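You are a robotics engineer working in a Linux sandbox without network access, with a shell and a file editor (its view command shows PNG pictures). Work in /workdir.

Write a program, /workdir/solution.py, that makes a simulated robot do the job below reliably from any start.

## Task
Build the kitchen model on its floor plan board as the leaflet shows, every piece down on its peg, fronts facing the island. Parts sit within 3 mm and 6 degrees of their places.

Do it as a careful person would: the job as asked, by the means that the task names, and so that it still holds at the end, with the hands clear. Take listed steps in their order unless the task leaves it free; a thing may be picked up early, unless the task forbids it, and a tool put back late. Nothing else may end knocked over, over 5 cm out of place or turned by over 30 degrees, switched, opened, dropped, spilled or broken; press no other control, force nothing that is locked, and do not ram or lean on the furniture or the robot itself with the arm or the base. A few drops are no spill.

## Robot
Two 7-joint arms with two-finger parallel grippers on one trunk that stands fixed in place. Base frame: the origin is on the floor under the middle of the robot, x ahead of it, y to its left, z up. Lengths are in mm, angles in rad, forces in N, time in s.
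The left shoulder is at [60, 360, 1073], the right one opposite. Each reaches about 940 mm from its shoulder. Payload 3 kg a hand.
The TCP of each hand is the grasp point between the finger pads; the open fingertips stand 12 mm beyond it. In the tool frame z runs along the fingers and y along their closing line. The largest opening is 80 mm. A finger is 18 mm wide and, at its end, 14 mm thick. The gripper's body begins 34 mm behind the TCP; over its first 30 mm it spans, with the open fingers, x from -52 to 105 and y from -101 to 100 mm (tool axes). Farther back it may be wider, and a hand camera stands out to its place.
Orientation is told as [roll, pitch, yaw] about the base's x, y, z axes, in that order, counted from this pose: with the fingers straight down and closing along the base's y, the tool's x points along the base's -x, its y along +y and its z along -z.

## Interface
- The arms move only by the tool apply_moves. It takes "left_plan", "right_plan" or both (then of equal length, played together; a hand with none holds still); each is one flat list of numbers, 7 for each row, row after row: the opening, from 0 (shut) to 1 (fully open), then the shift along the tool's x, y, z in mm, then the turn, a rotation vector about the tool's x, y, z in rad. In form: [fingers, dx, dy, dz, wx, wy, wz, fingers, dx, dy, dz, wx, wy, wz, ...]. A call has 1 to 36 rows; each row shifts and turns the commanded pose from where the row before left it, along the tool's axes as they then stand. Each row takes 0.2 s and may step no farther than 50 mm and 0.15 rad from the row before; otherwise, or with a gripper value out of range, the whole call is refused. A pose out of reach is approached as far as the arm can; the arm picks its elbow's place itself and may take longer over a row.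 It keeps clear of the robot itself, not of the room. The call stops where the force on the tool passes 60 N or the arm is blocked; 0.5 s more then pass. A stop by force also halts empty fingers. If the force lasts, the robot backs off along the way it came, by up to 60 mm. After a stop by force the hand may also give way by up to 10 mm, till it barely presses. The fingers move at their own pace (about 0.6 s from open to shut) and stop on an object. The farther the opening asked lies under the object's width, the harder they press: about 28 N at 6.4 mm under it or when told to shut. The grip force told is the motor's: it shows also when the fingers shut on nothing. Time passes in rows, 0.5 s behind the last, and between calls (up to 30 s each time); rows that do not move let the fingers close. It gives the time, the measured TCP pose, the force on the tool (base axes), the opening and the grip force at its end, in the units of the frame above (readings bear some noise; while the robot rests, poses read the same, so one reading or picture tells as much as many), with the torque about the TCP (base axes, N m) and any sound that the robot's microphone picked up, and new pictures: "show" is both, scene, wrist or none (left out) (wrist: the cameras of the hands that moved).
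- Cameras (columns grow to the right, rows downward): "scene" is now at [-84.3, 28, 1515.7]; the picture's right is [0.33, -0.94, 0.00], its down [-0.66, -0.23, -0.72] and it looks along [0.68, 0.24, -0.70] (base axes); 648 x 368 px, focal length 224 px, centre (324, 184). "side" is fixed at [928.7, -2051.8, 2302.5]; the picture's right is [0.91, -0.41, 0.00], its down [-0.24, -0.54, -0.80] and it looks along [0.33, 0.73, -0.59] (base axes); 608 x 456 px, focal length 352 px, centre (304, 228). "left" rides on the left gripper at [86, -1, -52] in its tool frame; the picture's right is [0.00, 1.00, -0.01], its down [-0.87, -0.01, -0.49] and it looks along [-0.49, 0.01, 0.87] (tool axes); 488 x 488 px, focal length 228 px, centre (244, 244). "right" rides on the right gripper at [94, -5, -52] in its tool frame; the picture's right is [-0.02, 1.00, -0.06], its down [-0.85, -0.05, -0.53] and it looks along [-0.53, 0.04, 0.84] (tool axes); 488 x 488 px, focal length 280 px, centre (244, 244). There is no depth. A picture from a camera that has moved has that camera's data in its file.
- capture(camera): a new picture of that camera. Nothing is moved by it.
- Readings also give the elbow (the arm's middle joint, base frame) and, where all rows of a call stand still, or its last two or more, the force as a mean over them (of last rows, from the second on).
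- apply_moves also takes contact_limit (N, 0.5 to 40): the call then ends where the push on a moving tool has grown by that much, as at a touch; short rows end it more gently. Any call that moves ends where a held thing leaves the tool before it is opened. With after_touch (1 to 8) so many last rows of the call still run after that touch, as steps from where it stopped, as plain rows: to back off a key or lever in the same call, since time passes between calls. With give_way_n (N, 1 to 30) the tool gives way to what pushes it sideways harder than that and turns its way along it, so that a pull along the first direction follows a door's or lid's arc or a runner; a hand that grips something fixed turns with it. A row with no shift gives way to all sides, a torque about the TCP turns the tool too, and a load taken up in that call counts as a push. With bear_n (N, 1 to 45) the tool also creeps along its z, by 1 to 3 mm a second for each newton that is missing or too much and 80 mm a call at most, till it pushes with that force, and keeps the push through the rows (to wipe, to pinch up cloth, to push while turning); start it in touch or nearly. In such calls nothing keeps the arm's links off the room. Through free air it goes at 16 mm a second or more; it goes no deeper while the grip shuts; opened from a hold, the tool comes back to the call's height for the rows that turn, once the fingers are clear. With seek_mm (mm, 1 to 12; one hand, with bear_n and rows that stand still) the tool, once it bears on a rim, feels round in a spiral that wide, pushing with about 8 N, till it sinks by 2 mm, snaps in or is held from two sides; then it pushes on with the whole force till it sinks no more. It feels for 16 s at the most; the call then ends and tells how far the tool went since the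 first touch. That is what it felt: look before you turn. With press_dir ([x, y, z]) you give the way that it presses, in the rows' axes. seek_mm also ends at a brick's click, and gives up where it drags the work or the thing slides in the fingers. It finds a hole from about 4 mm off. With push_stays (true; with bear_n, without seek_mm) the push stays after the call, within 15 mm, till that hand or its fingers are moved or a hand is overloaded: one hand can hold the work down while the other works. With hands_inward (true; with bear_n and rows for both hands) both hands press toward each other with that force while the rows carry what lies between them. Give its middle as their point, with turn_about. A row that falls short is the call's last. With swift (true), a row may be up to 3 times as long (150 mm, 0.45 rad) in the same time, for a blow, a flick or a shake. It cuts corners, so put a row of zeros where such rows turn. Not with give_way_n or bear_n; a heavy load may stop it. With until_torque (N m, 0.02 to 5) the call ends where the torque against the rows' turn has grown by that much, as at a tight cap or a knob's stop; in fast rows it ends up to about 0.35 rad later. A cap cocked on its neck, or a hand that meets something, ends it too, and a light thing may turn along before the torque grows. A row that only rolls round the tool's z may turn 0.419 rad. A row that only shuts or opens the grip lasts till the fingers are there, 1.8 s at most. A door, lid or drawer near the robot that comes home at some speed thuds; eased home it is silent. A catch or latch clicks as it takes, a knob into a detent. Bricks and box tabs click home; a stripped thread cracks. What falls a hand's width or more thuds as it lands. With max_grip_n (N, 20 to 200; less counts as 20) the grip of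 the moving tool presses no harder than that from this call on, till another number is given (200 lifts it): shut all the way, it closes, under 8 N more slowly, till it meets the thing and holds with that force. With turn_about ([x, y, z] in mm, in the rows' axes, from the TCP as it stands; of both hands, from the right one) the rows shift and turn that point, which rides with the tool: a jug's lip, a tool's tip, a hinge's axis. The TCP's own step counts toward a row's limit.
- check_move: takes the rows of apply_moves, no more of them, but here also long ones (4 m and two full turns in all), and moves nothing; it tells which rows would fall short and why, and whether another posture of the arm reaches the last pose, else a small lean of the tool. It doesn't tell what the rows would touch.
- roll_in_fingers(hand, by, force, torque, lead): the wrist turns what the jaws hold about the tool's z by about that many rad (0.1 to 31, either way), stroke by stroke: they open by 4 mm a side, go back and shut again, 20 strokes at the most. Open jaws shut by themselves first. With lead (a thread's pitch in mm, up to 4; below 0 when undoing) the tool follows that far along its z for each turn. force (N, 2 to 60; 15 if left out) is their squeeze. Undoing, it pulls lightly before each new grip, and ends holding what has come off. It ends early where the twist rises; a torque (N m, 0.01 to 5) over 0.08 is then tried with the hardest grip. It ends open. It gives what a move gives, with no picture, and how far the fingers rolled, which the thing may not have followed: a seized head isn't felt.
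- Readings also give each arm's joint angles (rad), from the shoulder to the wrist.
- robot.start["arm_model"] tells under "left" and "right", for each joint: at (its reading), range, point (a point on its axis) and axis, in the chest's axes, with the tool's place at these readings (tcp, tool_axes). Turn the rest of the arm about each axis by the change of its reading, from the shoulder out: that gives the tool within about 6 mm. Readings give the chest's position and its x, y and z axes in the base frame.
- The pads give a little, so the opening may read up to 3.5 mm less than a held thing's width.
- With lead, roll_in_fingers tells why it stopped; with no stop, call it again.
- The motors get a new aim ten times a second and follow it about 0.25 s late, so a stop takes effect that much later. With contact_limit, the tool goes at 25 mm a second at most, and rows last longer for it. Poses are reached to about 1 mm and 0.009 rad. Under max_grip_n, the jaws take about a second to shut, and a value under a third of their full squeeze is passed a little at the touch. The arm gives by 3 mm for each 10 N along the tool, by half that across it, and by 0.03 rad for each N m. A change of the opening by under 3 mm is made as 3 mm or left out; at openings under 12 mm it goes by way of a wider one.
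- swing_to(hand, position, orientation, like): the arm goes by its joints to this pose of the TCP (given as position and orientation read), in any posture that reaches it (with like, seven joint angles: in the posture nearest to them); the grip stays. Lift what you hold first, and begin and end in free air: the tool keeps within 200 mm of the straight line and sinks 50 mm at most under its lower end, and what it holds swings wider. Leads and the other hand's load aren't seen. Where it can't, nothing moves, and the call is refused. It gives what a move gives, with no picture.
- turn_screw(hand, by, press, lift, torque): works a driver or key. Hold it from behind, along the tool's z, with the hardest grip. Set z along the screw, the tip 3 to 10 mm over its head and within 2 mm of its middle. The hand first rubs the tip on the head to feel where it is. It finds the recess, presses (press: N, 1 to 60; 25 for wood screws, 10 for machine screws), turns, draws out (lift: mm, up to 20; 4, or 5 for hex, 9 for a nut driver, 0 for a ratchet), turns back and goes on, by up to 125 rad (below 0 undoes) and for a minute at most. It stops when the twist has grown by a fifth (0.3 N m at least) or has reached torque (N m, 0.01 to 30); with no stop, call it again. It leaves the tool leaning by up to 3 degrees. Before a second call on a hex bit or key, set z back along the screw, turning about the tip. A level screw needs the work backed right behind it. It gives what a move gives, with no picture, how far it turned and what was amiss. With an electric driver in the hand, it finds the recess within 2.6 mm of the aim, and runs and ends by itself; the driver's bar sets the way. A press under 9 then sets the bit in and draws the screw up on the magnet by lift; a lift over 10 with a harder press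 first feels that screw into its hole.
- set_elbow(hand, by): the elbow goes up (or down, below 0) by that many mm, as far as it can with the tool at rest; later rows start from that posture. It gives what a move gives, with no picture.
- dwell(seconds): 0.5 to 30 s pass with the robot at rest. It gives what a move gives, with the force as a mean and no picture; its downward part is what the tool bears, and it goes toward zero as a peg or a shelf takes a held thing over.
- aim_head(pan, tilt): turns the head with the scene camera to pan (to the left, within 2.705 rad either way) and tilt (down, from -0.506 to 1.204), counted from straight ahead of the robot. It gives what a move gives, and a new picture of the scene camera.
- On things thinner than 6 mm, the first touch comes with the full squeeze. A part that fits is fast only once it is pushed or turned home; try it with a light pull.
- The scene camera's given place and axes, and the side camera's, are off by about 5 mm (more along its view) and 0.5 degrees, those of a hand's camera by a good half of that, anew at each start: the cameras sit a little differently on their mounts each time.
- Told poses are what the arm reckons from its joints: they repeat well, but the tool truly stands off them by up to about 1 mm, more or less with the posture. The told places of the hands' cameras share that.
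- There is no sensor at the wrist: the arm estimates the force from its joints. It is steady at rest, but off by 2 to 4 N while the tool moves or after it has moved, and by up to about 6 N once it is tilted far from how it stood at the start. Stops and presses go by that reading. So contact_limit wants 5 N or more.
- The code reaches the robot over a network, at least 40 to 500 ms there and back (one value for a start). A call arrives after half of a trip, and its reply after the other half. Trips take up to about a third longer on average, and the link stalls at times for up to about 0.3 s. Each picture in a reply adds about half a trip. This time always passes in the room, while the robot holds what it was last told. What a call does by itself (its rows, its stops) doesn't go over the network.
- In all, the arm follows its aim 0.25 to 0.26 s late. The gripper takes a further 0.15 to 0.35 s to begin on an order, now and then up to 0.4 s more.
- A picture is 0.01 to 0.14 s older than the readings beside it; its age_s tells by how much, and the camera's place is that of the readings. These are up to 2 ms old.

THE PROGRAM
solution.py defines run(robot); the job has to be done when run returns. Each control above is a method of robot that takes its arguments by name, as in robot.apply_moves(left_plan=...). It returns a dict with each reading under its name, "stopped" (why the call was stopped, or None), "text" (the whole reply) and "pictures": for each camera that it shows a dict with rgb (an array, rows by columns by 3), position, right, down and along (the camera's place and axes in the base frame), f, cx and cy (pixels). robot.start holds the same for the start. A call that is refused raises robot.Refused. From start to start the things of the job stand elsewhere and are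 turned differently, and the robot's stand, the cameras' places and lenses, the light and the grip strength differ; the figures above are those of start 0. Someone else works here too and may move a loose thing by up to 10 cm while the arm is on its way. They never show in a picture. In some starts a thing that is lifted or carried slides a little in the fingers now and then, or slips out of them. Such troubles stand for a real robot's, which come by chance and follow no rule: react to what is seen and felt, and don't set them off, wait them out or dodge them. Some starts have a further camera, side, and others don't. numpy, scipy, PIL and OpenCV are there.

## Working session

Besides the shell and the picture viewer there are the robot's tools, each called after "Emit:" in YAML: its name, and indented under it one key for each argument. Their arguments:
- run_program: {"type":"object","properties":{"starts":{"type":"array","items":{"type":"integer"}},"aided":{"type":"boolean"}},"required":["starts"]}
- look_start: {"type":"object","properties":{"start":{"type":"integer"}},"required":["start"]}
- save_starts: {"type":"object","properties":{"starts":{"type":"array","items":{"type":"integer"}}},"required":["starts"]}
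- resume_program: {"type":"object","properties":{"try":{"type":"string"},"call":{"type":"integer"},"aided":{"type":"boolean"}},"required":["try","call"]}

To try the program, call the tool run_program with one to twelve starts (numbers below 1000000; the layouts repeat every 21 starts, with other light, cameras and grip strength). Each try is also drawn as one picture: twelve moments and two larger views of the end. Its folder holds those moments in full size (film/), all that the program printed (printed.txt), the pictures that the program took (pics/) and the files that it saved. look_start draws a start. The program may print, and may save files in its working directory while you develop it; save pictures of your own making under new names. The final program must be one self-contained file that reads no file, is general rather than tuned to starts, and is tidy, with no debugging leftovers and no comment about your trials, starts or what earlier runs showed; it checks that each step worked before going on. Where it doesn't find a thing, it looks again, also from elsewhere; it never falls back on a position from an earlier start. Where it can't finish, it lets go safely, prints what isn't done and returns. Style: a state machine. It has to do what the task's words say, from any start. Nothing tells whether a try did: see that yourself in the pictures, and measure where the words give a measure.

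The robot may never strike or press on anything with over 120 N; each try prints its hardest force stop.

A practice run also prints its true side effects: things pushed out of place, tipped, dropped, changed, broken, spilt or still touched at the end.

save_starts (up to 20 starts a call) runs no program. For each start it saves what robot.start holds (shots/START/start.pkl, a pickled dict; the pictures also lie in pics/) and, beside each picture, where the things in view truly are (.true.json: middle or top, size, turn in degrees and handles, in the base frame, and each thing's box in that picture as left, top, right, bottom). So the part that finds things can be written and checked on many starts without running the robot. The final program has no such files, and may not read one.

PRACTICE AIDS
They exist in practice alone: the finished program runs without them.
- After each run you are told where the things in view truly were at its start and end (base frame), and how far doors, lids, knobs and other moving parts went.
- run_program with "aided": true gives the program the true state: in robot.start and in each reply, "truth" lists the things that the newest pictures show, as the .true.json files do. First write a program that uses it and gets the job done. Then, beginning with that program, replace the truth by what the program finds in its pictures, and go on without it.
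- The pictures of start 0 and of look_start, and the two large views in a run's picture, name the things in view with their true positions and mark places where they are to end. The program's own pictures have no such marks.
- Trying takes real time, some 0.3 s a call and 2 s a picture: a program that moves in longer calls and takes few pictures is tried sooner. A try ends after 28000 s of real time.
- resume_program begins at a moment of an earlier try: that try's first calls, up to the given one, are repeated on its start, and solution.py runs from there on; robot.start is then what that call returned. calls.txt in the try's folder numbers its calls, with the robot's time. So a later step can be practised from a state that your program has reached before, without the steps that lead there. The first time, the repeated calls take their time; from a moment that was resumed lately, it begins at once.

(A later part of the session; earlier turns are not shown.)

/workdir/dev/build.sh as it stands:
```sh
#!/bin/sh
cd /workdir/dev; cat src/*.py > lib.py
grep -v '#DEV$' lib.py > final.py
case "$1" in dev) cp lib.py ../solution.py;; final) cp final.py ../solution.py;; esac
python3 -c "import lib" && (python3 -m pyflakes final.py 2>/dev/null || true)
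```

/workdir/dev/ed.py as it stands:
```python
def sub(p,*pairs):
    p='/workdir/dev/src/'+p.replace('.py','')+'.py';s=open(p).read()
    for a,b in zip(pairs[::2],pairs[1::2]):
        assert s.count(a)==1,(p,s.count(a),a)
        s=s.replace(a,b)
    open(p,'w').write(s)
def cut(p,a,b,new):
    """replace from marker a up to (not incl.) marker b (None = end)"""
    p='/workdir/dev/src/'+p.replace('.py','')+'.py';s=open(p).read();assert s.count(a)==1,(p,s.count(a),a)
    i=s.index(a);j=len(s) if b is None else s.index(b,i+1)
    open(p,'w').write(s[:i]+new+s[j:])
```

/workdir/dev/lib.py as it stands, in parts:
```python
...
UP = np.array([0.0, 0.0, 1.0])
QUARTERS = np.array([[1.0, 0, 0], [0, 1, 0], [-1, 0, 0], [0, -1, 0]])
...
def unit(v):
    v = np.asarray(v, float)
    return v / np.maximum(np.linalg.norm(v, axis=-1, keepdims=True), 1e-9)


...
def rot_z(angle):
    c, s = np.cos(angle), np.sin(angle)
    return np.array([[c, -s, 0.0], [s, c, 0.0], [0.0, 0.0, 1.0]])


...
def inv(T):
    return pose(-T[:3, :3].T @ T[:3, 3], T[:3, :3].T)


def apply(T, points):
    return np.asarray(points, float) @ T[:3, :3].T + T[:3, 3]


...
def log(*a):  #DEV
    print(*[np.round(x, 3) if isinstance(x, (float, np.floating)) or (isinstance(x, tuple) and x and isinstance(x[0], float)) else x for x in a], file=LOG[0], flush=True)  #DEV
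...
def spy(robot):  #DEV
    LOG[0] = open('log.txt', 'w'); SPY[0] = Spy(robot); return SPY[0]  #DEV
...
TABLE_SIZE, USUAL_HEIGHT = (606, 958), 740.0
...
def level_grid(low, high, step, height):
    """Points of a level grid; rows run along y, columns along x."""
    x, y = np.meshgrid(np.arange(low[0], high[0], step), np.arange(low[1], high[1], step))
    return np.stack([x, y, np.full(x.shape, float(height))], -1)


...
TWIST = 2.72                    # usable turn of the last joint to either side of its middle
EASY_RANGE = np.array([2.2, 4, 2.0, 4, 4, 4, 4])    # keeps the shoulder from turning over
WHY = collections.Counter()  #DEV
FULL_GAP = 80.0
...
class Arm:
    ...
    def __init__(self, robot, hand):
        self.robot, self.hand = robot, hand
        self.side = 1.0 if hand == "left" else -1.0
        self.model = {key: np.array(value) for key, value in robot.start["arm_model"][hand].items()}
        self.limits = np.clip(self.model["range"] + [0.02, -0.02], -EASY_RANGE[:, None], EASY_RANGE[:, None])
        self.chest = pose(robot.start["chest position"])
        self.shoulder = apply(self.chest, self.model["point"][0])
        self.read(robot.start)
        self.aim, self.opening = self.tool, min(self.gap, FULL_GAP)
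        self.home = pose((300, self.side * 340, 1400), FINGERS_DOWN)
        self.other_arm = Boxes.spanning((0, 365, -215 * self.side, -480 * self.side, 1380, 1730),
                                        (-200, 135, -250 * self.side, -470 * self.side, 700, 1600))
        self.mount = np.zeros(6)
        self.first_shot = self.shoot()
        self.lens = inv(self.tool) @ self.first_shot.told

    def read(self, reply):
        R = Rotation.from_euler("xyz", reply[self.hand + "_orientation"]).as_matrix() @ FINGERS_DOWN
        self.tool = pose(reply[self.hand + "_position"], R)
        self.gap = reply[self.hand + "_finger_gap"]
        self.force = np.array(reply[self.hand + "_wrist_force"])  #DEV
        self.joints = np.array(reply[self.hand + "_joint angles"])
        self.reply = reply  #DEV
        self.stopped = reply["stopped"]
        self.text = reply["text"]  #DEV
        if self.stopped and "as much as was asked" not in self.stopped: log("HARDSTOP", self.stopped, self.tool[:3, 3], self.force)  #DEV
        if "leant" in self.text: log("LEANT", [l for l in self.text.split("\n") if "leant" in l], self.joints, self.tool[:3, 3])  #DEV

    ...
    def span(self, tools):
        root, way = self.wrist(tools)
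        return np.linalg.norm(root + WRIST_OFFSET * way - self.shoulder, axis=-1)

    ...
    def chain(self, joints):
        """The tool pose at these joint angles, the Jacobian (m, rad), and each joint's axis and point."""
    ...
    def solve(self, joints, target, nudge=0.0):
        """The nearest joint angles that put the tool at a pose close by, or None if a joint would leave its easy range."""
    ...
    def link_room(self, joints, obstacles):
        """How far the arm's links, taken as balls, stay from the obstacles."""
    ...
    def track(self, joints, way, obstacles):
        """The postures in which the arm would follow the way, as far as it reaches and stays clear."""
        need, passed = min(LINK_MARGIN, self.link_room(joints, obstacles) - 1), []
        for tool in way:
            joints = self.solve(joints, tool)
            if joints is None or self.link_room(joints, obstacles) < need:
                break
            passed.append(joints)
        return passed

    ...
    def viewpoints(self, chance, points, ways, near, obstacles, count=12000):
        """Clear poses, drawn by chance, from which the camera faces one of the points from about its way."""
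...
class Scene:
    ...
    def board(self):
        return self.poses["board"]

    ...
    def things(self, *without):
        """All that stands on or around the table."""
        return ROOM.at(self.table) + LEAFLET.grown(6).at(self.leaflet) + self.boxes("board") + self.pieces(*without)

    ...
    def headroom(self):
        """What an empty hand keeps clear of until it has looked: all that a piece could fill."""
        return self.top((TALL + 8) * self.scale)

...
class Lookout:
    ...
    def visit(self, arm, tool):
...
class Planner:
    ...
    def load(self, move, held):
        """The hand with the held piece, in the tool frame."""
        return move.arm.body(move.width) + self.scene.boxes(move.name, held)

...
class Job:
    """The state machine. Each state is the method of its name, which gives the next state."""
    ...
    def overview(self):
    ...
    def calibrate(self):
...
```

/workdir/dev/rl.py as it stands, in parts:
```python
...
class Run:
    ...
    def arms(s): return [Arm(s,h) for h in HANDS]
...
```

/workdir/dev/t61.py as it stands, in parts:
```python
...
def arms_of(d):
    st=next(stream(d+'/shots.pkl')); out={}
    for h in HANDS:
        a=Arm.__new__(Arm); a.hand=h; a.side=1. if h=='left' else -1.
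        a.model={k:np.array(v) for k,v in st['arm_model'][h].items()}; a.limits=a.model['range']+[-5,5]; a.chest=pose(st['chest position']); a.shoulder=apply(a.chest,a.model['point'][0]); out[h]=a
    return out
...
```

```bash
cd /workdir; cp dev/final_026.py solution.py; wc -l runs/034_start118/log.txt; sort -k4 -r runs/034_start118/log.txt | head -24 | cut -c1-220
```

```text
60 runs/034_start118/log.txt
1 6 dev 3.09 [ 0.67  0.33  0.19  2.03 -0.63  0.84 -1.21] pred [-0.09  0.05  1.03  2.52  1.47 -0.03 -3.21] real [-0.87  0.5   1.41  2.52 -1.62  0.19 -0.7 ] 3.6 None
3 8 dev 3.08 [ 0.67  0.33  0.2   2.03 -0.63  0.84 -1.21] pred [ 1.95 -0.25 -1.22  2.85  0.33 -0.27 -2.68] real [-1.13  0.56  1.55  2.62 -1.84  0.2  -0.95] 4.0 None
11 7 dev 2.91 [ 0.67  0.33  0.19  2.03 -0.63  0.84 -1.21] pred [ 0.34 -0.    0.53  2.53  1.34  0.   -3.51] real [-0.98  0.55  1.49  2.5  -1.57  0.24 -1.22] 3.8 None
6 7 dev 2.78 [ 0.67  0.33  0.2   2.03 -0.63  0.84 -1.21] pred [-1.01 -0.14  1.84  2.47  1.29  0.08 -3.31] real [-0.94  0.52  1.47  2.44 -1.49  0.28 -1.16] 3.8 None
5 6 dev 2.65 [ 0.67  0.32  0.19  2.03 -0.63  0.84 -1.21] pred [ 1.56 -0.07 -0.86  2.77  0.08 -0.28 -1.96] real [-1.09  0.65  1.61  2.55 -1.87  0.39 -0.52] 3.7 None
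54 6 dev 2.63 [ 0.65  0.33  0.21  2.03 -0.64  0.84 -1.21] pred [ 1.54 -0.07 -0.84  2.77  0.07 -0.28 -1.95] real [-1.09  0.65  1.61  2.55 -1.87  0.39 -0.52] 3.7 None
10 6 dev 2.58 [ 0.68  0.33  0.19  2.03 -0.63  0.84 -1.21] pred [ 1.54 -0.04 -0.97  2.74 -0.52 -0.15 -1.52] real [-1.03  0.41  1.52  2.57 -1.61  0.2  -0.7 ] 3.6 None
17 6 dev 2.57 [ 0.68  0.33  0.18  2.03 -0.62  0.84 -1.22] pred [ 1.54 -0.04 -0.97  2.74 -0.51 -0.15 -1.53] real [-1.03  0.38  1.52  2.57 -1.54  0.18 -0.75] 3.6 None
4 6 dev 2.55 [ 0.67  0.33  0.19  2.03 -0.63  0.84 -1.21] pred [ 1.59 -0.   -0.75  2.53  1.04 -0.03 -2.95] real [-0.97  0.46  1.48  2.46 -1.49  0.21 -0.95] 3.6 None
0 5 dev 2.38 [ 0.68  0.33  0.19  2.03 -0.62  0.84 -1.22] pred [ 1.23 -0.01 -0.65  2.47 -2.49 -0.08  0.63] real [-1.15  0.63  1.66  2.68 -1.9   0.45 -0.35] 3.4 None
25 5 dev 2.37 [ 0.67  0.33  0.2   2.03 -0.64  0.84 -1.21] pred [ 1.22 -0.01 -0.64  2.47 -2.49 -0.08  0.63] real [-1.15  0.63  1.67  2.68 -1.9   0.45 -0.35] 3.5 None
22 6 dev 2.10 [ 0.69  0.32  0.17  2.03 -0.63  0.83 -1.21] pred [ 0.89 -0.02 -0.33  2.41 -2.42 -0.11  0.44] real [-1.22  0.4   1.74  2.6  -1.85  0.23 -0.38] 3.5 None
2 6 dev 2.02 [ 0.67  0.33  0.2   2.03 -0.63  0.84 -1.21] pred [ 0.81 -0.02 -0.24  2.41 -2.44 -0.11  0.47] real [-1.21  0.4   1.73  2.6  -1.86  0.22 -0.39] 3.6 None
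7 6 dev 1.92 [ 0.67  0.33  0.2   2.03 -0.63  0.84 -1.21] pred [-0.38  0.1   1.23  2.51  1.37 -0.05 -2.93] real [-0.71  0.17  1.24  2.65 -0.55 -0.15 -1.32] 3.2 None
52 6 dev 1.73 [ 0.64  0.33  0.23  2.03 -0.65  0.84 -1.2 ] pred [ 0.45 -0.09  0.03  2.82 -0.52 -0.29 -1.63] real [-1.28  0.58  1.68  2.62 -1.88  0.29 -0.65] 3.7 None
37 6 dev 1.60 [ 0.67  0.33  0.19  2.03 -0.63  0.84 -1.21] pred [ 0.42 -0.12  0.28  2.95 -0.38 -0.27 -1.8 ] real [-1.19  0.52  1.72  2.74 -1.83  0.3  -0.72] 3.5 None
49 6 dev 1.53 [ 0.67  0.33  0.2   2.03 -0.63  0.84 -1.21] pred [ 0.09 -0.15  0.34  2.93 -0.64 -0.31 -0.97] real [-1.44  0.47  1.78  2.73 -1.89  0.21 -0.02] 3.6 None
55 6 dev 1.47 [ 0.68  0.33  0.19  2.03 -0.63  0.84 -1.21] pred [ 0.52  0.05  0.02  2.51 -1.11 -0.05 -0.99] real [-0.95  0.41  1.46  2.46 -1.88  0.18 -0.5 ] 3.6 None
13 6 dev 1.46 [ 0.67  0.33  0.19  2.03 -0.63  0.84 -1.21] pred [ 0.52  0.05  0.02  2.51 -1.11 -0.05 -0.99] real [-0.95  0.4   1.46  2.46 -1.89  0.18 -0.5 ] 3.5 None
9 6 dev 1.42 [ 0.65  0.33  0.22  2.03 -0.64  0.84 -1.2 ] pred [-0.04 -0.03  0.55  2.43 -2.17 -0.14  0.12] real [-0.34 -0.14  0.88  2.74 -0.75 -0.26 -1.24] 3.1 None
58 6 dev 1.37 [ 0.64  0.33  0.23  2.03 -0.65  0.85 -1.2 ] pred [ 0.18 -0.13  0.48  2.93 -0.54 -0.28 -1.66] real [-1.19  0.53  1.71  2.74 -1.83  0.31 -0.73] 3.6 None
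24 7 dev 1.30 [ 0.66  0.33  0.21  2.03 -0.64  0.84 -1.21] pred [ 0.36  0.03  0.3   2.55 -0.2   0.01 -2.  ] real [-0.94  0.54  1.47  2.44 -1.5   0.29 -1.16] 3.9 None
28 6 dev 1.20 [ 0.7   0.32  0.17  2.03 -0.62  0.83 -1.21] pred [ 0.13 -0.03  0.38  2.44 -2.13 -0.13  0.07] real [-0.47 -0.15  0.97  2.71 -0.93 -0.26 -1.09] 3.1 None
56 7 dev 0.48 [ 0.67  0.32  0.19  2.03 -0.63  0.83 -1.21] pred [ 0.74  0.11 -0.27  2.6  -0.64 -0.27 -1.84] real [ 1.16  0.16 -0.75  2.53 -1.   -0.31 -1.49] 2.7 None
```

```bash
cd /workdir/dev; python3 t61.py 034 | head -1; python3 t61.py 033 | head -1; cat > t66.py <<'E'
from t61 import *
R=sum((pickle.load(open(f'/tmp/R{r}.pkl','rb')) for r in ('032','033','034')),[])
A=arms_of('../runs/032_start118')
R=[m for m in R if not m['stopped']]
for m in R:
    m['step']=np.abs(np.diff(m['P'],axis=0)).max() if len(m['P'])>1 else 9
    m['sv']=min(np.linalg.svd(A[m['hand']].chain(q)[1])[1][-1] for q in m['P'])
    m['q6']=m['P'][:,5].min(); m['dev']=np.abs(m['P'][-1]-m['q1']).max()
for m in sorted([m for m in R if m['dev']>.2],key=lambda m:-m['q6'])[:22]:
    print(m['d'][8:11],m['n'],'dev %.2f err %.0f q6 %.2f step %.2f sv %.3f'%(m['dev'],m['err'],m['q6'],m['step'],m['sv']),len(m['P'])==len(m['way']))
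for lim in (0.05,.1,.15,.2,.25,.3):
    for st in (9,.5,.4):
        ok=[m for m in R if m['q6']>lim and m['step']<st]
        print(lim,st,'kept of gym %.3f'%(sum('032' in m['d'] for m in ok)/sum('032' in m['d'] for m in R)),'max dev',np.sort([m['dev'] for m in ok])[-4:],np.sort([m['err'] for m in ok])[-4:])
E
python3 t66.py; cat par.sh; cat t11.py | head -70
```

```text
121 [  7.63 164.49 198.29 204.78 213.76 225.63]
135 [ 1.2   4.14  6.06 12.42 13.44 14.34]
032 653 dev 0.20 err 27 q6 0.34 step 0.14 sv 0.073 True
034 22 dev 2.78 err 226 q6 0.01 step 1.56 sv 0.031 True
032 543 dev 0.21 err 5 q6 0.01 step 0.61 sv 0.028 True
034 71 dev 2.62 err 206 q6 0.00 step 1.84 sv 0.024 True
034 36 dev 2.91 err 199 q6 -0.02 step 1.01 sv 0.038 True
034 16 dev 2.55 err 168 q6 -0.03 step 1.20 sv 0.022 True
034 7 dev 3.09 err 178 q6 -0.03 step 1.30 sv 0.031 True
034 25 dev 1.92 err 52 q6 -0.05 step 1.13 sv 0.033 True
034 42 dev 1.46 err 127 q6 -0.05 step 0.31 sv 0.030 False
034 158 dev 1.47 err 129 q6 -0.05 step 0.31 sv 0.030 False
034 29 dev 0.39 err 39 q6 -0.07 step 1.20 sv 0.027 True
034 99 dev 0.27 err 27 q6 -0.07 step 0.38 sv 0.077 True
034 4 dev 2.38 err 199 q6 -0.08 step 1.29 sv 0.014 True
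034 74 dev 2.37 err 198 q6 -0.08 step 1.29 sv 0.015 True
034 66 dev 2.10 err 127 q6 -0.11 step 1.26 sv 0.014 True
034 10 dev 2.02 err 128 q6 -0.11 step 1.29 sv 0.014 True
034 62 dev 0.28 err 24 q6 -0.12 step 0.53 sv 0.015 True
034 64 dev 0.24 err 21 q6 -0.12 step 0.85 sv 0.014 True
034 82 dev 1.20 err 40 q6 -0.13 step 1.10 sv 0.017 True
032 197 dev 0.24 err 25 q6 -0.13 step 0.28 sv 0.011 True
034 30 dev 1.42 err 39 q6 -0.14 step 1.15 sv 0.017 True
034 40 dev 0.55 err 62 q6 -0.14 step 1.13 sv 0.021 True
0.05 9 kept of gym 0.989 max dev [0.15 0.16 0.18 0.2 ] [30.62 31.84 37.75 38.04]
0.05 0.5 kept of gym 0.988 max dev [0.15 0.16 0.18 0.2 ] [30.62 31.84 37.75 38.04]
0.05 0.4 kept of gym 0.985 max dev [0.13 0.15 0.18 0.2 ] [30.62 31.84 37.75 38.04]
0.1 9 kept of gym 0.984 max dev [0.15 0.16 0.18 0.2 ] [30.62 31.84 37.75 38.04]
0.1 0.5 kept of gym 0.983 max dev [0.15 0.16 0.18 0.2 ] [30.62 31.84 37.75 38.04]
0.1 0.4 kept of gym 0.980 max dev [0.13 0.15 0.18 0.2 ] [30.62 31.84 37.75 38.04]
0.15 9 kept of gym 0.975 max dev [0.15 0.16 0.18 0.2 ] [30.62 31.84 37.75 38.04]
0.15 0.5 kept of gym 0.975 max dev [0.15 0.16 0.18 0.2 ] [30.62 31.84 37.75 38.04]
0.15 0.4 kept of gym 0.972 max dev [0.13 0.15 0.18 0.2 ] [30.62 31.84 37.75 38.04]
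0.2 9 kept of gym 0.964 max dev [0.14 0.15 0.18 0.2 ] [30.62 31.84 37.75 38.04]
0.2 0.5 kept of gym 0.963 max dev [0.13 0.15 0.18 0.2 ] [30.62 31.84 37.75 38.04]
0.2 0.4 kept of gym 0.961 max dev [0.13 0.15 0.18 0.2 ] [30.62 31.84 37.75 38.04]
0.25 9 kept of gym 0.948 max dev [0.14 0.15 0.18 0.2 ] [30.62 31.84 37.75 38.04]
0.25 0.5 kept of gym 0.948 max dev [0.13 0.15 0.18 0.2 ] [30.62 31.84 37.75 38.04]
0.25 0.4 kept of gym 0.946 max dev [0.13 0.15 0.18 0.2 ] [30.62 31.84 37.75 38.04]
0.3 9 kept of gym 0.933 max dev [0.14 0.15 0.18 0.2 ] [30.62 31.84 37.75 38.04]
0.3 0.5 kept of gym 0.932 max dev [0.13 0.15 0.18 0.2 ] [30.62 31.84 37.75 38.04]
0.3 0.4 kept of gym 0.930 max dev [0.13 0.15 0.18 0.2 ] [30.62 31.84 37.75 38.04]
#!/bin/sh
export OMP_NUM_THREADS=1 OPENBLAS_NUM_THREADS=1
(timeout 570 python3 $1 1 2 3 4 5 6 7 8 9 10 > /tmp/a.txt 2>&1 &  timeout 570 python3 $1 12 13 14 15 16 17 18 19 20 21 > /tmp/b.txt 2>&1; wait); cat /tmp/a.txt /tmp/b.txt | grep -v '^  File "/nix' | cut -c1-${2:-400}
from ds import *
def scene_of(s):
    d=load(s);B,sc,m=pickle.load(open(f'/workdir/data/cal{s}.pkl','rb'))
    S=Scene(TT[s],B,sc);S.poses=pickle.load(open(f'/workdir/data/poses{s}.pkl','rb'));S.leaflet=pickle.load(open(f'/workdir/data/leaf{s}.pkl','rb'))
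    for n,T in true_poses(d['truth'].values(),sc).items():
        if n in ORDER[:-2] or n=='rest': T[2,3]=S.floor;S.poses[n]=T
    arms=[Arm(Rb(d),h) for h in HANDS]
    for a in arms:
        q=np.array([0,-0.87,0,2.13,0,1.89,0.]);a.joints=a.track(q,a.sweep(a.chain(q)[0],a.home),Boxes())[-1];a.aim=a.tool=a.home
    return S,arms
N=collections.Counter()
def fake(a):
    def follow(ws,*k,**kw):
        for w in ws:
            for t in a.sweep(a.aim,w):
                q=a.solve(a.joints,t)
                if q is None: N['limit']+=1
                else: a.joints=q
            a.aim=a.tool=w
        return True
    def tp(q): N['swings']+=int(np.ceil(np.abs(q-a.joints).max()/.4-.15));a.joints=q
    a.follow=follow;a.take_posture=tp;a.confirms=lambda w:True
if __name__=='__main__':
  LOG[0]=open('/tmp/t11_%s.log'%sys.argv[1],'w')
  for s in [int(x) for x in sys.argv[1:]]:
    S,arms=scene_of(s);P=Planner(S,arms);L=Lookout(S,arms);L.shoot=lambda a:0;out=[];t=time.time();log('=====',s);N.clear();WHY.clear()
    for a in arms: fake(a)
    v=L.visit
    def visit(*a): ok=v(*a);N['visit',ok]+=1;return ok
    L.visit=visit;L.look_over()
    for k in range(45):
        if len(S.seated)==17: break
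        n=ORDER[len(S.seated)]
        m=P.next_move()
        out+=['x']*len(P.setbacks);P.setbacks=[]
        if not m: out.append(n.upper()+'!!');S.poses[n]=S.seat(n);S.seated.append(n);continue
        a=m.arm
        try:
            L.make_way_for(a);a.travel(P.way_in(m));a.follow(m.tools)
            if m.action is State.SHOVE:
                T=S.poses['wall'];S.poses['wall']=S.berth(S.middle('wall')+S.to_backstop(S.boxes('wall'))*S.table[:3,1],T[:3,2]);m=P.scoop(S.poses['wall'],np.sign(m.tool[2,1]))[0];a.follow(m.tools)
            if m.grip is not None:
                h=inv(m.grip);a.follow([P.lift(m,h,a.aim)])
                if m.turn is None: a.follow([shifted(a.aim,-50*S.table[:3,1])]);m.target=P.refuge(m,h)
                a.travel(P.way_over(m,h,True));a.follow([P.goal(m,h)])
        except Trouble as e: out.append('[%s]'%e)
        a.follow([a.within_reach(shifted(a.aim,max(0,S.rise_to_clear(a.body(80).at(a.aim)))*UP))])
        if m.grip is None:
            w=m.way[-1];p=apply(w,S.kit['wall'].middle)*[1,1,0]+S.floor*UP
            S.poses['wall']=S.berth(p,w[:3,2]);out.append('SLIDE');continue
        tl=len(m.stroke)>1
        if m.target is None: S.poses[n]=S.seat(n);S.seated.append(n);out+=[n[:4]+'~']*int(tl)
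        else: S.poses[m.name]=m.target;out.append(m.name[:4]+'~'*int(tl)+('' if m.name==n else '<'+n[:3]))
    print(s,k,round(time.time()-t),' '.join(out),dict(N),{int(k):v for k,v in WHY.items()},flush=True)
```

```bash
cd /workdir/dev; sh par.sh t11.py 200 > /tmp/before.txt; python3 - <<'E'
from ed import *
sub('40_arm','''EASY_RANGE = np.array([2.2, 4, 2.0, 4, 4, 4, 4])    # keeps the shoulder from turning over
''','''# Beyond these the shoulder turns over, or the wrist straightens, and the arm throws its elbow out.
EASY_RANGE = np.array([(-2.2, 2.2), (-4, 4), (-2, 2), (-4, 4), (-4, 4), (0.2, 4), (-4, 4)])
EASY_STEP = 0.55                # what a joint may turn in one row
''')
sub('40_arm','''-EASY_RANGE[:, None], EASY_RANGE[:, None])''','''EASY_RANGE[:, :1], EASY_RANGE[:, 1:])''')
sub('40_arm','''            joints = self.solve(joints, tool)
            if joints is None or self.link_room(joints, obstacles) < need:
                break''','''            before, joints = joints, self.solve(joints, tool)
            if joints is None or np.abs(joints - before).max() > EASY_STEP or self.link_room(joints, obstacles) < need:
                break''')
E
grep -n "EASY_RANGE\|\.track(\|beyond" src/*.py | cut -c1-170; cat /tmp/before.txt
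```

```text
src/20_edges.py:187:        tones, beyond = self.unseen
src/20_edges.py:188:        return self.expected - sum(np.sum(self.shot.likeness(tone, beyond[tones == tone]) > 0.5)
src/40_arm.py:9:EASY_RANGE = np.array([(-2.2, 2.2), (-4, 4), (-2, 2), (-4, 4), (-4, 4), (0.2, 4), (-4, 4)])
src/40_arm.py:32:    beyond: tuple = ()          # poses that have to be open to the arm from the goal
src/40_arm.py:43:        self.limits = np.clip(self.model["range"] + [0.02, -0.02], EASY_RANGE[:, :1], EASY_RANGE[:, 1:])
src/40_arm.py:241:    def legs(self, joints, way, obstacles, beyond=()):
src/40_arm.py:244:        The poses beyond its end have to be open to the arm without a further change of posture.
src/40_arm.py:250:                passed = self.track(posture, [*way, *beyond], obstacles)
src/40_arm.py:251:                if len(passed) == len(way) + len(beyond):
src/40_arm.py:275:        obstacles, beyond = journey.obstacles + self.other_arm, journey.beyond
src/40_arm.py:277:        legs = way and self.legs(joints, way, obstacles, beyond)
src/40_arm.py:278:        if not legs: log("  rehearsal fails", "legs" if way else "route", len(beyond))  #DEV
src/40_arm.py:283:        obstacles, beyond = journey.obstacles + self.other_arm, journey.beyond
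src/40_arm.py:287:            legs = self.legs(self.joints, way, obstacles, beyond)
src/40_arm.py:291:            passed = self.track(self.joints, [*way, *beyond], obstacles)
src/40_arm.py:292:            through = len(passed) == len(way) + len(beyond)
src/50_grips.py:50:        beyond = 8.5 * np.abs(ahead) + 9 * np.abs(sideways) + 1 - np.where(ahead > 0, high - spot, spot - low)
src/50_grips.py:52:        tcp[plane] = spot - 3.5 * ahead - np.sign(ahead) * np.maximum(beyond, 0) * (
src/65_plan.py:240:                log("infeasible", six(journey.beyond[-1]))  #DEV
src/65_plan.py:241:                self.setbacks += [(arm.hand, journey.beyond[-1], 30.0), (arm.hand, move.tool, 2.0)]
src/70_job.py:296:    def press(self, goal, limit, beyond=3):
src/70_job.py:299:        drop = arm.tool[2, 3] - goal[2, 3] + beyond + limit / 3
1 25 39 x x corn dish oven<sin wide micr<wal frid<wal SLIDE wall~ {'swings': 22, ('visit', True): 24} {7: 4, 3: 5, 2: 3, 1: 13}
2 23 14 micr<nar pant<nar draw sink left<wal hob {'swings': 9, ('visit', True): 24} {4: 24}
3 21 17 frid<cor narr sink oven {'swings': 5, ('visit', True): 24} {1: 2, 3: 2, 7: 1}
4 22 25 oven<nar draw~<nar narr frid<wid slab {'swings': 28, ('visit', True): 24} {4: 51, 1: 9, 2: 2, 3: 4}
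5 26 27 dish oven<wal pant<wal SLIDE wall~ wall micr slab<pan hob {'swings': 8, ('visit', True): 24} {7: 2}
6 20 18 draw micr slab {'swings': 16, ('visit', True): 24} {1: 6, 4: 10, 6: 4, 3: 1}
7 19 9 pant<nar micr {'swings': 5, ('visit', True): 24} {1: 2, 7: 2}
8 23 19 corn draw oven<wal SLIDE wall~ hob {'swings': 19, ('visit', True): 24} {1: 6}
9 22 22 narr dish bowl<wal frid oven {'swings': 25, ('visit', True): 24} {2: 14, 1: 6, 3: 6}
10 18 13 draw wall~ {'swings': 22, ('visit', True): 24} {7: 1, 1: 6, 2: 2, 3: 16}
12 21 19 narr draw sink oven x x x x {'swings': 13, ('visit', True): 24} {7: 26, 1: 7, 3: 22}
13 23 21 pant<cor sink hob<wal SLIDE wall~ wall {'swings': 20, ('visit', True): 24} {1: 6, 7: 30, 2: 7, 3: 4}
14 25 24 oven<cor narr frid<wal SLIDE wall~ wall micr pant {'swings': 10, ('visit', True): 24} {1: 6, 4: 4}
15 21 16 narr draw wide slab {'swings': 31, ('visit', True): 24, ('visit', False): 1, 'limit': 1} {2: 8, 7: 16, 1: 14, 3: 28}
16 20 14 narr draw dish {'swings': 16, ('visit', True): 24} {1: 6, 7: 1, 2: 2}
17 18 11 pant {'swings': 26, ('visit', True): 23} {7: 1, 1: 7, 4: 30, 2: 9, 3: 7}
18 22 15 micr<cor draw wall~ oven pant hob {'swings': 11, ('visit', True): 24} {1: 8}
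19 23 16 corn oven<nar draw sink micr<wid wall~ pant {'swings': 8, ('visit', True): 24} {1: 6}
20 21 29 x x isla<wal SLIDE wall~ frid {'swings': 21, ('visit', True): 24} {1: 10, 6: 10, 5: 2, 7: 20, 3: 4, 2: 7}
21 24 30 sink micr<wal oven<wal pant<wal SLIDE wall~ frid {'swings': 10, ('visit', True): 24} {4: 6, 2: 2, 5: 2}
```

```bash
cd /workdir/dev; python3 - <<'E'
from ed import *
sub('40_arm','''EASY_STEP = 0.55                # what a joint may turn in one row''','''EASY_STEP = 0.55                # how far shoulder, upper arm and forearm may twist in one row''')
sub('40_arm','''            if joints is None or np.abs(joints - before).max() > EASY_STEP or self.link_room(joints, obstacles) < need:
                break''','''            if joints is None or max(abs(joints - before)[:5:2]) > EASY_STEP or self.link_room(joints, obstacles) < need:
                break''')
E
sh build.sh; sh par.sh t11.py 200; awk '{ if (length($0)>m) m=length($0) } END {print m}' final.py
```

```text
1 25 38 x x corn dish oven<sin x x wide micr<wal frid<wal SLIDE wall~ {'swings': 25, ('visit', True): 24} {7: 8, 3: 5, 2: 5, 1: 14, 6: 31}
2 23 13 micr<nar pant<nar draw sink left<wal hob {'swings': 20, ('visit', True): 24} {4: 23, 6: 96, 2: 9, 7: 6}
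3 21 14 frid<cor narr sink oven {'swings': 5, ('visit', True): 24} {1: 2, 3: 2, 7: 1}
4 22 22 oven<nar draw~<nar narr x x frid<wid slab x x {'swings': 21, ('visit', True): 24, 'limit': 1} {6: 51, 2: 10, 4: 37, 3: 8, 1: 9}
5 26 22 dish oven<wal pant<wal SLIDE wall~ wall micr slab<pan hob {'swings': 8, ('visit', True): 24} {7: 2, 6: 12}
6 21 19 draw x x sink x x micr slab x x {'swings': 19, ('visit', True): 24} {1: 13, 4: 10, 6: 83, 3: 23, 2: 8, 7: 7}
7 19 8 pant<nar micr {'swings': 9, ('visit', True): 24} {1: 4, 6: 17, 7: 2}
8 23 17 corn draw oven<wal SLIDE wall~ hob {'swings': 22, ('visit', True): 24} {6: 58, 2: 3, 1: 4, 3: 1}
9 22 18 narr dish bowl<wal frid oven {'swings': 28, ('visit', True): 24} {2: 23, 1: 4, 3: 8, 6: 14}
10 18 13 draw x x wall~ {'swings': 21, ('visit', True): 24, 'limit': 1} {7: 1, 1: 4, 6: 51, 2: 2}
12 21 20 narr draw sink x x oven x x x x {'swings': 23, ('visit', True): 24} {6: 121, 1: 23, 3: 36, 2: 26, 7: 29}
13 23 20 pant<cor sink hob<wal SLIDE wall~ wall {'swings': 24, ('visit', True): 24} {1: 8, 7: 30, 2: 16, 3: 4, 6: 34}
14 25 20 oven<cor narr frid<wal SLIDE wall~ wall micr pant {'swings': 10, ('visit', True): 24} {1: 6, 4: 4}
15 22 20 narr draw wide slab x x x x x x x x x x x x x x x x righ {'swings': 50, ('visit', True): 24, ('visit', False): 1, 'limit': 3} {2: 43, 7: 15, 1: 162, 3: 49, 6: 130, 5: 1}
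16 20 12 narr draw dish {'swings': 21, ('visit', True): 24, ('visit', False): 3} {6: 18, 2: 13, 3: 9, 1: 19, 7: 20}
17 18 10 pant {'swings': 33, ('visit', True): 23, 'limit': 1} {7: 1, 1: 33, 4: 37, 6: 64, 3: 15, 2: 28}
18 22 13 micr<cor draw wall~ oven pant hob {'swings': 19, ('visit', True): 24} {1: 6, 6: 25}
19 23 14 corn oven<nar draw sink micr<wid wall~ pant {'swings': 19, ('visit', True): 24} {1: 8, 6: 32, 2: 3}
20 21 26 x x isla<wal SLIDE wall~ frid {'swings': 32, ('visit', True): 24} {1: 12, 6: 158, 7: 24, 3: 18, 2: 13}
21 24 26 sink micr<wal oven<wal pant<wal SLIDE wall~ frid {'swings': 22, ('visit', True): 24} {6: 55, 4: 9, 2: 2}
129
```

```bash
cd /workdir/dev; sed -n '/^    def reach(self)/,/^    def withdraw/p' src/70_job.py | grep -v '#DEV$'
```

```text
    def reach(self):
        arm = self.move.arm
        self.lookout.make_way_for(arm)
        arm.opening = self.move.opening
        arm.travel(self.planner.way_in(self.move))
        self.sight()
        return State.SEARCH if self.lookout.doubts else self.move.action

    def sight(self, shifts=((0, 0, 0),)):
        """Looks at the piece to be taken, which may be off by one of the shifts, and corrects the move by what is seen."""
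        scene, move, name = self.scene, self.move, self.move.name
        shot, before = self.lookout.shoot(move.arm), scene.poses[name]
        shape, screens = scene.kit[name], scene.screens(name)
        spread = [2, 2, 0, 0, 0, 0.05 * (turns_alike(name) < 3 or not upright(before))]
        fits = [fit_pose([shot], shape, shifted(before, shift), screens, spread, (8, 5, 3, 1.5)) for shift in shifts]
        scene.poses[name] = max(fits, key=lambda fit: merit_of([shot], shape, fit, screens))
        change = scene.poses[name] @ inv(before)
        move.stroke = [(change @ tool, gap) for tool, gap in move.stroke]
        self.lookout.check(shot)

    def go_down(self, height):
        """Brings the hand to that height above the move's entry, and sees that the piece is still there."""
        scene, move, arm, name = self.scene, self.move, self.move.arm, self.move.name
        body = arm.body(move.opening)
        depth = scene.boxes(name).top() - body.at(move.entry).bottom()
        close = arm.within_reach(shifted(move.entry, (depth + 10) * UP))
        arm.travel(Journey(close, body, scene.things() + scene.top(), move.tools), 10, contact_limit=15)
        if not arm.follow([shifted(move.entry, height * UP)], 5, contact_limit=8):
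            if (arm.tool - move.entry)[2, 3] > height + 2.5:
                raise Trouble(f"the fingers have met something above the {name}")
            arm.move([shifted(arm.aim, UP)])
            height = (arm.tool - move.entry)[2, 3]
        self.sight()
        if name in self.lookout.doubts:
            raise Trouble(f"the {name} isn't at the fingers")
        arm.home_in(shifted(move.entry, height * UP), np.zeros(3), 1.0)

    def touch_down(self):
        """Lowers the fingers till they bear."""
        move, arm = self.move, self.move.arm
        arm.follow([shifted(arm.aim, (move.entry[2, 3] - arm.tool[2, 3] - 5) * UP)], 2, rest=0, contact_limit=5)

    def slide(self):
        scene, move, arm = self.scene, self.move, self.move.arm
        self.go_down(scene.boxes("wall").top() + 4 - arm.body(move.opening).at(move.entry).bottom())
        self.touch_down()
        if not self.slides:
            scene.rest_place = scene.poses.get("rest")
        self.planner.setbacks.append((arm.hand, move.tool, 1.5))
        arm.wipe(shifted(arm.aim, -1.5 * UP) @ inv(move.entry) @ move.tools, SLIDE_FORCES[self.slides % len(SLIDE_FORCES)])
        self.slides += 1
        arm.move([shifted(arm.aim, 12 * UP)], 3)
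        self.withdraw(arm)
        self.leads.append(move.tool[:3, 3])
        self.lose("wall")
        return State.SEARCH

    def shove(self):
        scene, arm, way = self.scene, self.move.arm, self.scene.table[:3, 1]
        self.go_down(0)
        ahead = (self.move.tool - arm.tool)[:3, 3] @ way
        arm.move([shifted(arm.aim, max(ahead - 30, 0) * way)], 5, rest=0, contact_limit=15)
        if arm.follow([shifted(arm.aim, 42 * way)], 2, rest=0, contact_limit=9):
            raise Trouble("the wall hasn't met the room's wall")
        finger, middle = np.sign(arm.tool[2, 1]), scene.middle("wall")
        ahead = (apply(arm.tool, (0, -finger * FULL_GAP / 2, 12)) - middle) @ way + scene.kit["wall"].size[0] / 2
        scene.poses["wall"] = scene.berth(middle + ahead * way, scene.poses["wall"][:3, 2])
        self.move = self.planner.scoop(scene.poses["wall"], finger)[0]
        arm.move([shifted(arm.aim, -6 * way)], 3)
        return State.SCOOP

    def scoop(self):
        move, arm = self.move, self.move.arm
        self.sight(np.outer(range(-24, 25, 6), self.scene.table[:3, 0]))
        if "wall" in self.lookout.doubts:
            raise Trouble("the wall isn't at the fingers")
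        arm.home_in(shifted(move.entry, SHOVE_HEIGHT * UP), np.zeros(3), 0.7)
        self.touch_down()
        arm.move([shifted(arm.aim, 0.4 * UP)])
        self.take()
        arm.move([shifted(arm.aim, -50 * self.scene.table[:3, 1])], 8)
        move.target = self.planner.refuge(move, self.held)
        return State.CARRY

    def grasp(self):
        self.go_down(0)
        self.take()
        return State.CARRY

    def take(self):
        """Runs the move's stroke, shuts the fingers and lifts the piece."""
        move, arm, name = self.move, self.move.arm, self.move.name
        offset = arm.aim @ inv(move.entry)
        for gap, part in itertools.groupby(move.stroke[1:], key=lambda step: step[1]):
            tools = [offset @ tool for tool, _ in part]
            if not arm.follow(tools, 4, turn=0.05, opening=gap, contact_limit=25):
                if "left the tool" not in str(arm.stopped):
                    raise Trouble(f"the fingers don't get round the {name}")
                arm.move(tools[-1:], 4, turn=0.05, contact_limit=25)
        arm.move([], opening=0, rest=5)
        if abs(arm.gap + 1 - move.width) > (3 if name in ORDER else 7):
            raise Trouble(f"the fingers haven't got the {name} squarely")
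        self.held = pinched(inv(arm.tool) @ move.tool) @ inv(move.grip)
        self.second_looks = 0
        arm.move([self.planner.lift(move, self.held, arm.aim)], 8)

    def holding(self):
        return self.held is not None and self.move.arm.gap > 2.5 and "left the tool" not in str(self.move.arm.stopped)

    def check_hold(self):
        if self.move.arm.gap < self.move.width - 6:
            self.move.width = self.move.arm.gap
            self.scene.unproven.add(self.move.name)
            raise Trouble(f"the {self.move.name} has slipped " + ("in" if self.holding() else "out of") + " the fingers")

    def goal(self):
        return self.planner.goal(self.move, self.held)

    def carry(self):
        move = self.move
        move.arm.travel(self.planner.way_over(move, self.held, True), 30)
        self.take_aim(True)
        if move.target is not None:
            return State.SET_DOWN
        move.arm.travel(self.planner.way_over(move, self.held, False), 10, contact_limit=9)
        return State.SEAT if self.take_aim() else State.CARRY

    def take_aim(self, high=False):
        """Looks at the held piece and at its target. Tells whether to go on: a slide is measured from higher up."""
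        scene, move, arm, name = self.scene, self.move, self.move.arm, self.move.name
        self.check_hold()
        scene.poses[name] = arm.tool @ self.held
        shot = self.lookout.shoot(arm)
        shape, screens = scene.kit[name], scene.screens(name)
        in_view = high or share_in_view(shot, shape, scene.poses[name], screens) > 0.25
        slid = fit_slide(shot, shape, self.held, screens, move.tool) if in_view else None
        if slid is not None and high:
            self.held = slid
            scene.poses[name] = arm.tool @ slid
        elif slid is not None and self.second_looks < 2:
            self.second_looks += 1
            return False
        if move.target is None:
            self.lookout.fit_base(name, shot)
        self.lookout.check(shot, name)
        if self.lookout.doubts & {"board", CARRIERS.get(name)} and move.target is None:
            raise Trouble(f"the peg of the {name} isn't where it was")
        if move.target is None and not self.planner.has_room(move, self.goal()):
            raise Trouble(f"the {name} has slid too far in the fingers")
        return True

    def press(self, goal, limit, beyond=3):
        """Lowers the held piece till it bears; gives its height above the goal."""
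        arm = self.move.arm
        drop = arm.tool[2, 3] - goal[2, 3] + beyond + limit / 3
        arm.follow([shifted(arm.aim, -drop * UP)], 2, rest=0, contact_limit=limit)
        self.check_hold()
        return arm.tool[2, 3] - goal[2, 3]

    def seat(self):
        arm, name, misses = self.move.arm, self.move.name, []
        peg = peg_height(name) * self.scene.scale
        for _ in range(MOST_PRESSES):
            goal, foot = self.goal(), self.held[:3, 3]
            hover = shifted(goal, next_offset(goal[:3, 1], misses) + (peg + 3) * UP)
            arm.move([arm.correction(hover)], 4, rest=0, contact_limit=9)
            arm.home_in(hover, foot, 0.6)
            tried = apply(arm.tool, foot) - apply(goal, foot)
            height = self.press(goal, 6)
            if 1.2 < height < peg + 1.5:
                height = self.press(goal, 16)
            if height < 2.8:
                return State.RELEASE
            misses.append((tried, height < peg - 1))
            arm.move([shifted(arm.aim, max(peg + 4 - height, 3) * UP)], 4)
            if height > peg + 2.5 and len(misses) > 1:
                break
            if not self.take_aim():
                return State.CARRY
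        raise Trouble(f"the {name} doesn't go down on its peg")

    def set_down(self):
        move, goal = self.move, self.goal()
        move.arm.follow([shifted(goal, (move.arm.aim - goal)[2, 3] * UP), shifted(goal, 6 * UP)], 6, rest=0, contact_limit=8)
        if self.press(goal, 6, 12) > 3 and self.press(goal, 9, 12) > self.planner.sag(move, self.held, goal) + 3:
            raise Trouble(f"something is under the {move.name}")
        return State.RELEASE

    def release(self):
        scene, move, arm, name = self.scene, self.move, self.move.arm, self.move.name
        goal = self.goal() @ self.held
        scene.poses[name] = shifted(goal, ((arm.tool @ self.held)[:3, 3] - goal[:3, 3]) * [1, 1, 0])
        self.let_go(self.planner.opening(name, arm, arm.tool, move.width))
        shot = self.lookout.shoot(arm)
        spread = [1, 1, 0, 0, 0, 0.03 * (turns_alike(name) < 3)]
        scene.poses[name] = fit_pose([shot], scene.kit[name], scene.poses[name], scene.screens(name), spread)
        self.lookout.confirmed.pop(name, None)
        self.lookout.check(shot)
        if move.target is None:
            scene.poses[name] = scene.poses[name] @ inv(move.turn)
            scene.seated.append(name)
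            if not scene.sits(name, scene.poses[name], 2.8):
                self.lookout.doubts.add(name)
        elif name in scene.unproven or move.settles:
            self.shifted.add(name)
            self.lose(name)
        self.withdraw(arm)
        return State.CHOOSE

    def let_go(self, opening):
        """Opens the fingers and lifts them off the piece."""
        arm, self.held = self.move.arm, None
        arm.follow([], opening=opening)
        top = self.scene.boxes(self.move.name).top()
        arm.move([shifted(arm.aim, max(10, top + 20 - arm.body(opening).at(arm.tool).bottom()) * UP)], 10)

    def withdraw(self, arm):
```

```bash
cd /workdir/dev; sed -i 's/(0.2, 4), (-4, 4)\])/(0.1, 4), (-4, 4)])/' src/40_arm.py; sh build.sh; sh par.sh t11.py 200
```

```text
1 25 35 x x corn dish oven<sin wide micr<wal frid<wal SLIDE wall~ {'swings': 22, ('visit', True): 24} {7: 4, 3: 5, 2: 3, 1: 13, 6: 8}
2 23 12 micr<nar pant<nar draw sink left<wal hob {'swings': 21, ('visit', True): 24} {4: 24, 6: 58, 2: 2, 3: 1}
3 21 14 frid<cor narr sink oven {'swings': 5, ('visit', True): 24} {1: 2, 3: 2, 7: 1}
4 22 23 oven<nar draw~<nar narr frid<wid slab {'swings': 27, ('visit', True): 24, 'limit': 1} {6: 14, 1: 8, 4: 38, 3: 4, 2: 9}
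5 26 25 dish oven<wal pant<wal SLIDE wall~ wall micr slab<pan hob {'swings': 8, ('visit', True): 24} {7: 2, 6: 10}
6 21 20 draw x x x x sink micr slab {'swings': 26, ('visit', True): 24} {1: 11, 4: 10, 6: 50, 3: 12, 2: 8, 7: 7}
7 19 9 pant<nar micr {'swings': 8, ('visit', True): 24} {1: 4, 6: 4, 7: 2}
8 23 18 corn draw oven<wal SLIDE wall~ hob {'swings': 21, ('visit', True): 24} {1: 6, 6: 8}
9 22 20 narr dish bowl<wal frid oven {'swings': 27, ('visit', True): 24} {2: 23, 1: 6, 3: 8, 6: 4}
10 18 15 draw x x wall~ {'swings': 21, ('visit', True): 24} {7: 1, 1: 6, 6: 15, 2: 2}
12 21 17 narr x x draw sink oven x x x x {'swings': 14, ('visit', True): 24} {6: 34, 1: 10, 3: 11, 7: 27}
13 23 20 pant<cor sink hob<wal SLIDE wall~ wall {'swings': 18, ('visit', True): 24} {1: 8, 7: 30, 2: 12, 3: 6, 6: 18}
14 25 20 oven<cor narr frid<wal SLIDE wall~ wall micr pant {'swings': 10, ('visit', True): 24} {1: 6, 4: 4}
15 21 15 narr draw wide slab x x x x {'swings': 40, ('visit', True): 24, ('visit', False): 1} {2: 10, 7: 26, 1: 29, 3: 40, 6: 66}
16 20 13 narr draw dish {'swings': 21, ('visit', True): 24} {6: 14, 2: 3, 3: 1, 7: 1, 1: 2}
17 18 11 pant {'swings': 32, ('visit', True): 23} {7: 3, 1: 37, 4: 44, 6: 60, 2: 28, 3: 13}
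18 22 13 micr<cor draw wall~ oven pant hob {'swings': 11, ('visit', True): 24} {1: 8}
19 23 14 corn oven<nar draw sink micr<wid wall~ pant {'swings': 14, ('visit', True): 24} {1: 6, 6: 10, 2: 2}
20 21 26 x x isla<wal SLIDE wall~ frid {'swings': 21, ('visit', True): 24} {1: 10, 6: 18, 3: 4, 2: 7, 7: 14}
21 24 30 sink micr<wal oven<wal pant<wal SLIDE wall~ frid {'swings': 14, ('visit', True): 24} {4: 8, 6: 20, 2: 2}
```

```bash
cd /workdir/dev; python3 - <<'E'
from ed import *
sub('40_arm','''        self.text = reply["text"]  #DEV
''','''        for line in reply["text"].splitlines():
            if "leant" in line:
                print(line)
        self.text = reply["text"]  #DEV
        for line in self.text.splitlines():  #DEV
            if not line.startswith(("t:", "left_", "right_", "chest", "head pan", "stopped in", "stops so far")) and "joints allow" not in line: log("REMARK", line)  #DEV
''')
E
sh build.sh; cat > exp6.py <<'E'

def run(robot):
    job = Job(spy(robot))
    job.overview(); job.calibrate()
    scene, look = job.scene, job.lookout
    g = np.random.default_rng(int(abs(scene.board.sum()) * 1000))
    half = np.array(TABLE_SIZE) / 2
    cells = apply(scene.table, level_grid(15 - half, half, 57, 0)).reshape(-1, 3)
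    cells = cells[np.any(apply(inv(scene.leaflet), cells)[:, :2] * [-1, 1] > -50, 1)]
    room = scene.things() + scene.headroom()
    for arm, count in ((job.arms[1], 45), (job.arms[0], 35)):
        for k in range(count):
            c = cells[g.integers(len(cells), size=8)]
            ways = np.tile(unit(QUARTERS @ rot_z(g.uniform(0, 2)) + 1.1 * UP), (8, 1))
            tools = arm.viewpoints(g, np.repeat(c + 40 * UP, 4, 0), ways, 260, room, 5000)
            out = unit((tools[:, :3, 3] - arm.shoulder) * [1, 1, 0])
            straight = np.sum(tools[:, :3, 2] * out, 1) - arm.span(tools) / 450 - tools[:, 2, 3] / 500
            for tool in (tools[straight.argmax()], tools[np.argsort(-straight)[g.integers(1, 12)]], tools[0]):
                try:
                    look.visit(arm, tool)
                except Trouble as t:
                    log('TROUBLE', t)
E
cat lib.py exp6.py > ../solution.py
```

```text
(no output)
```

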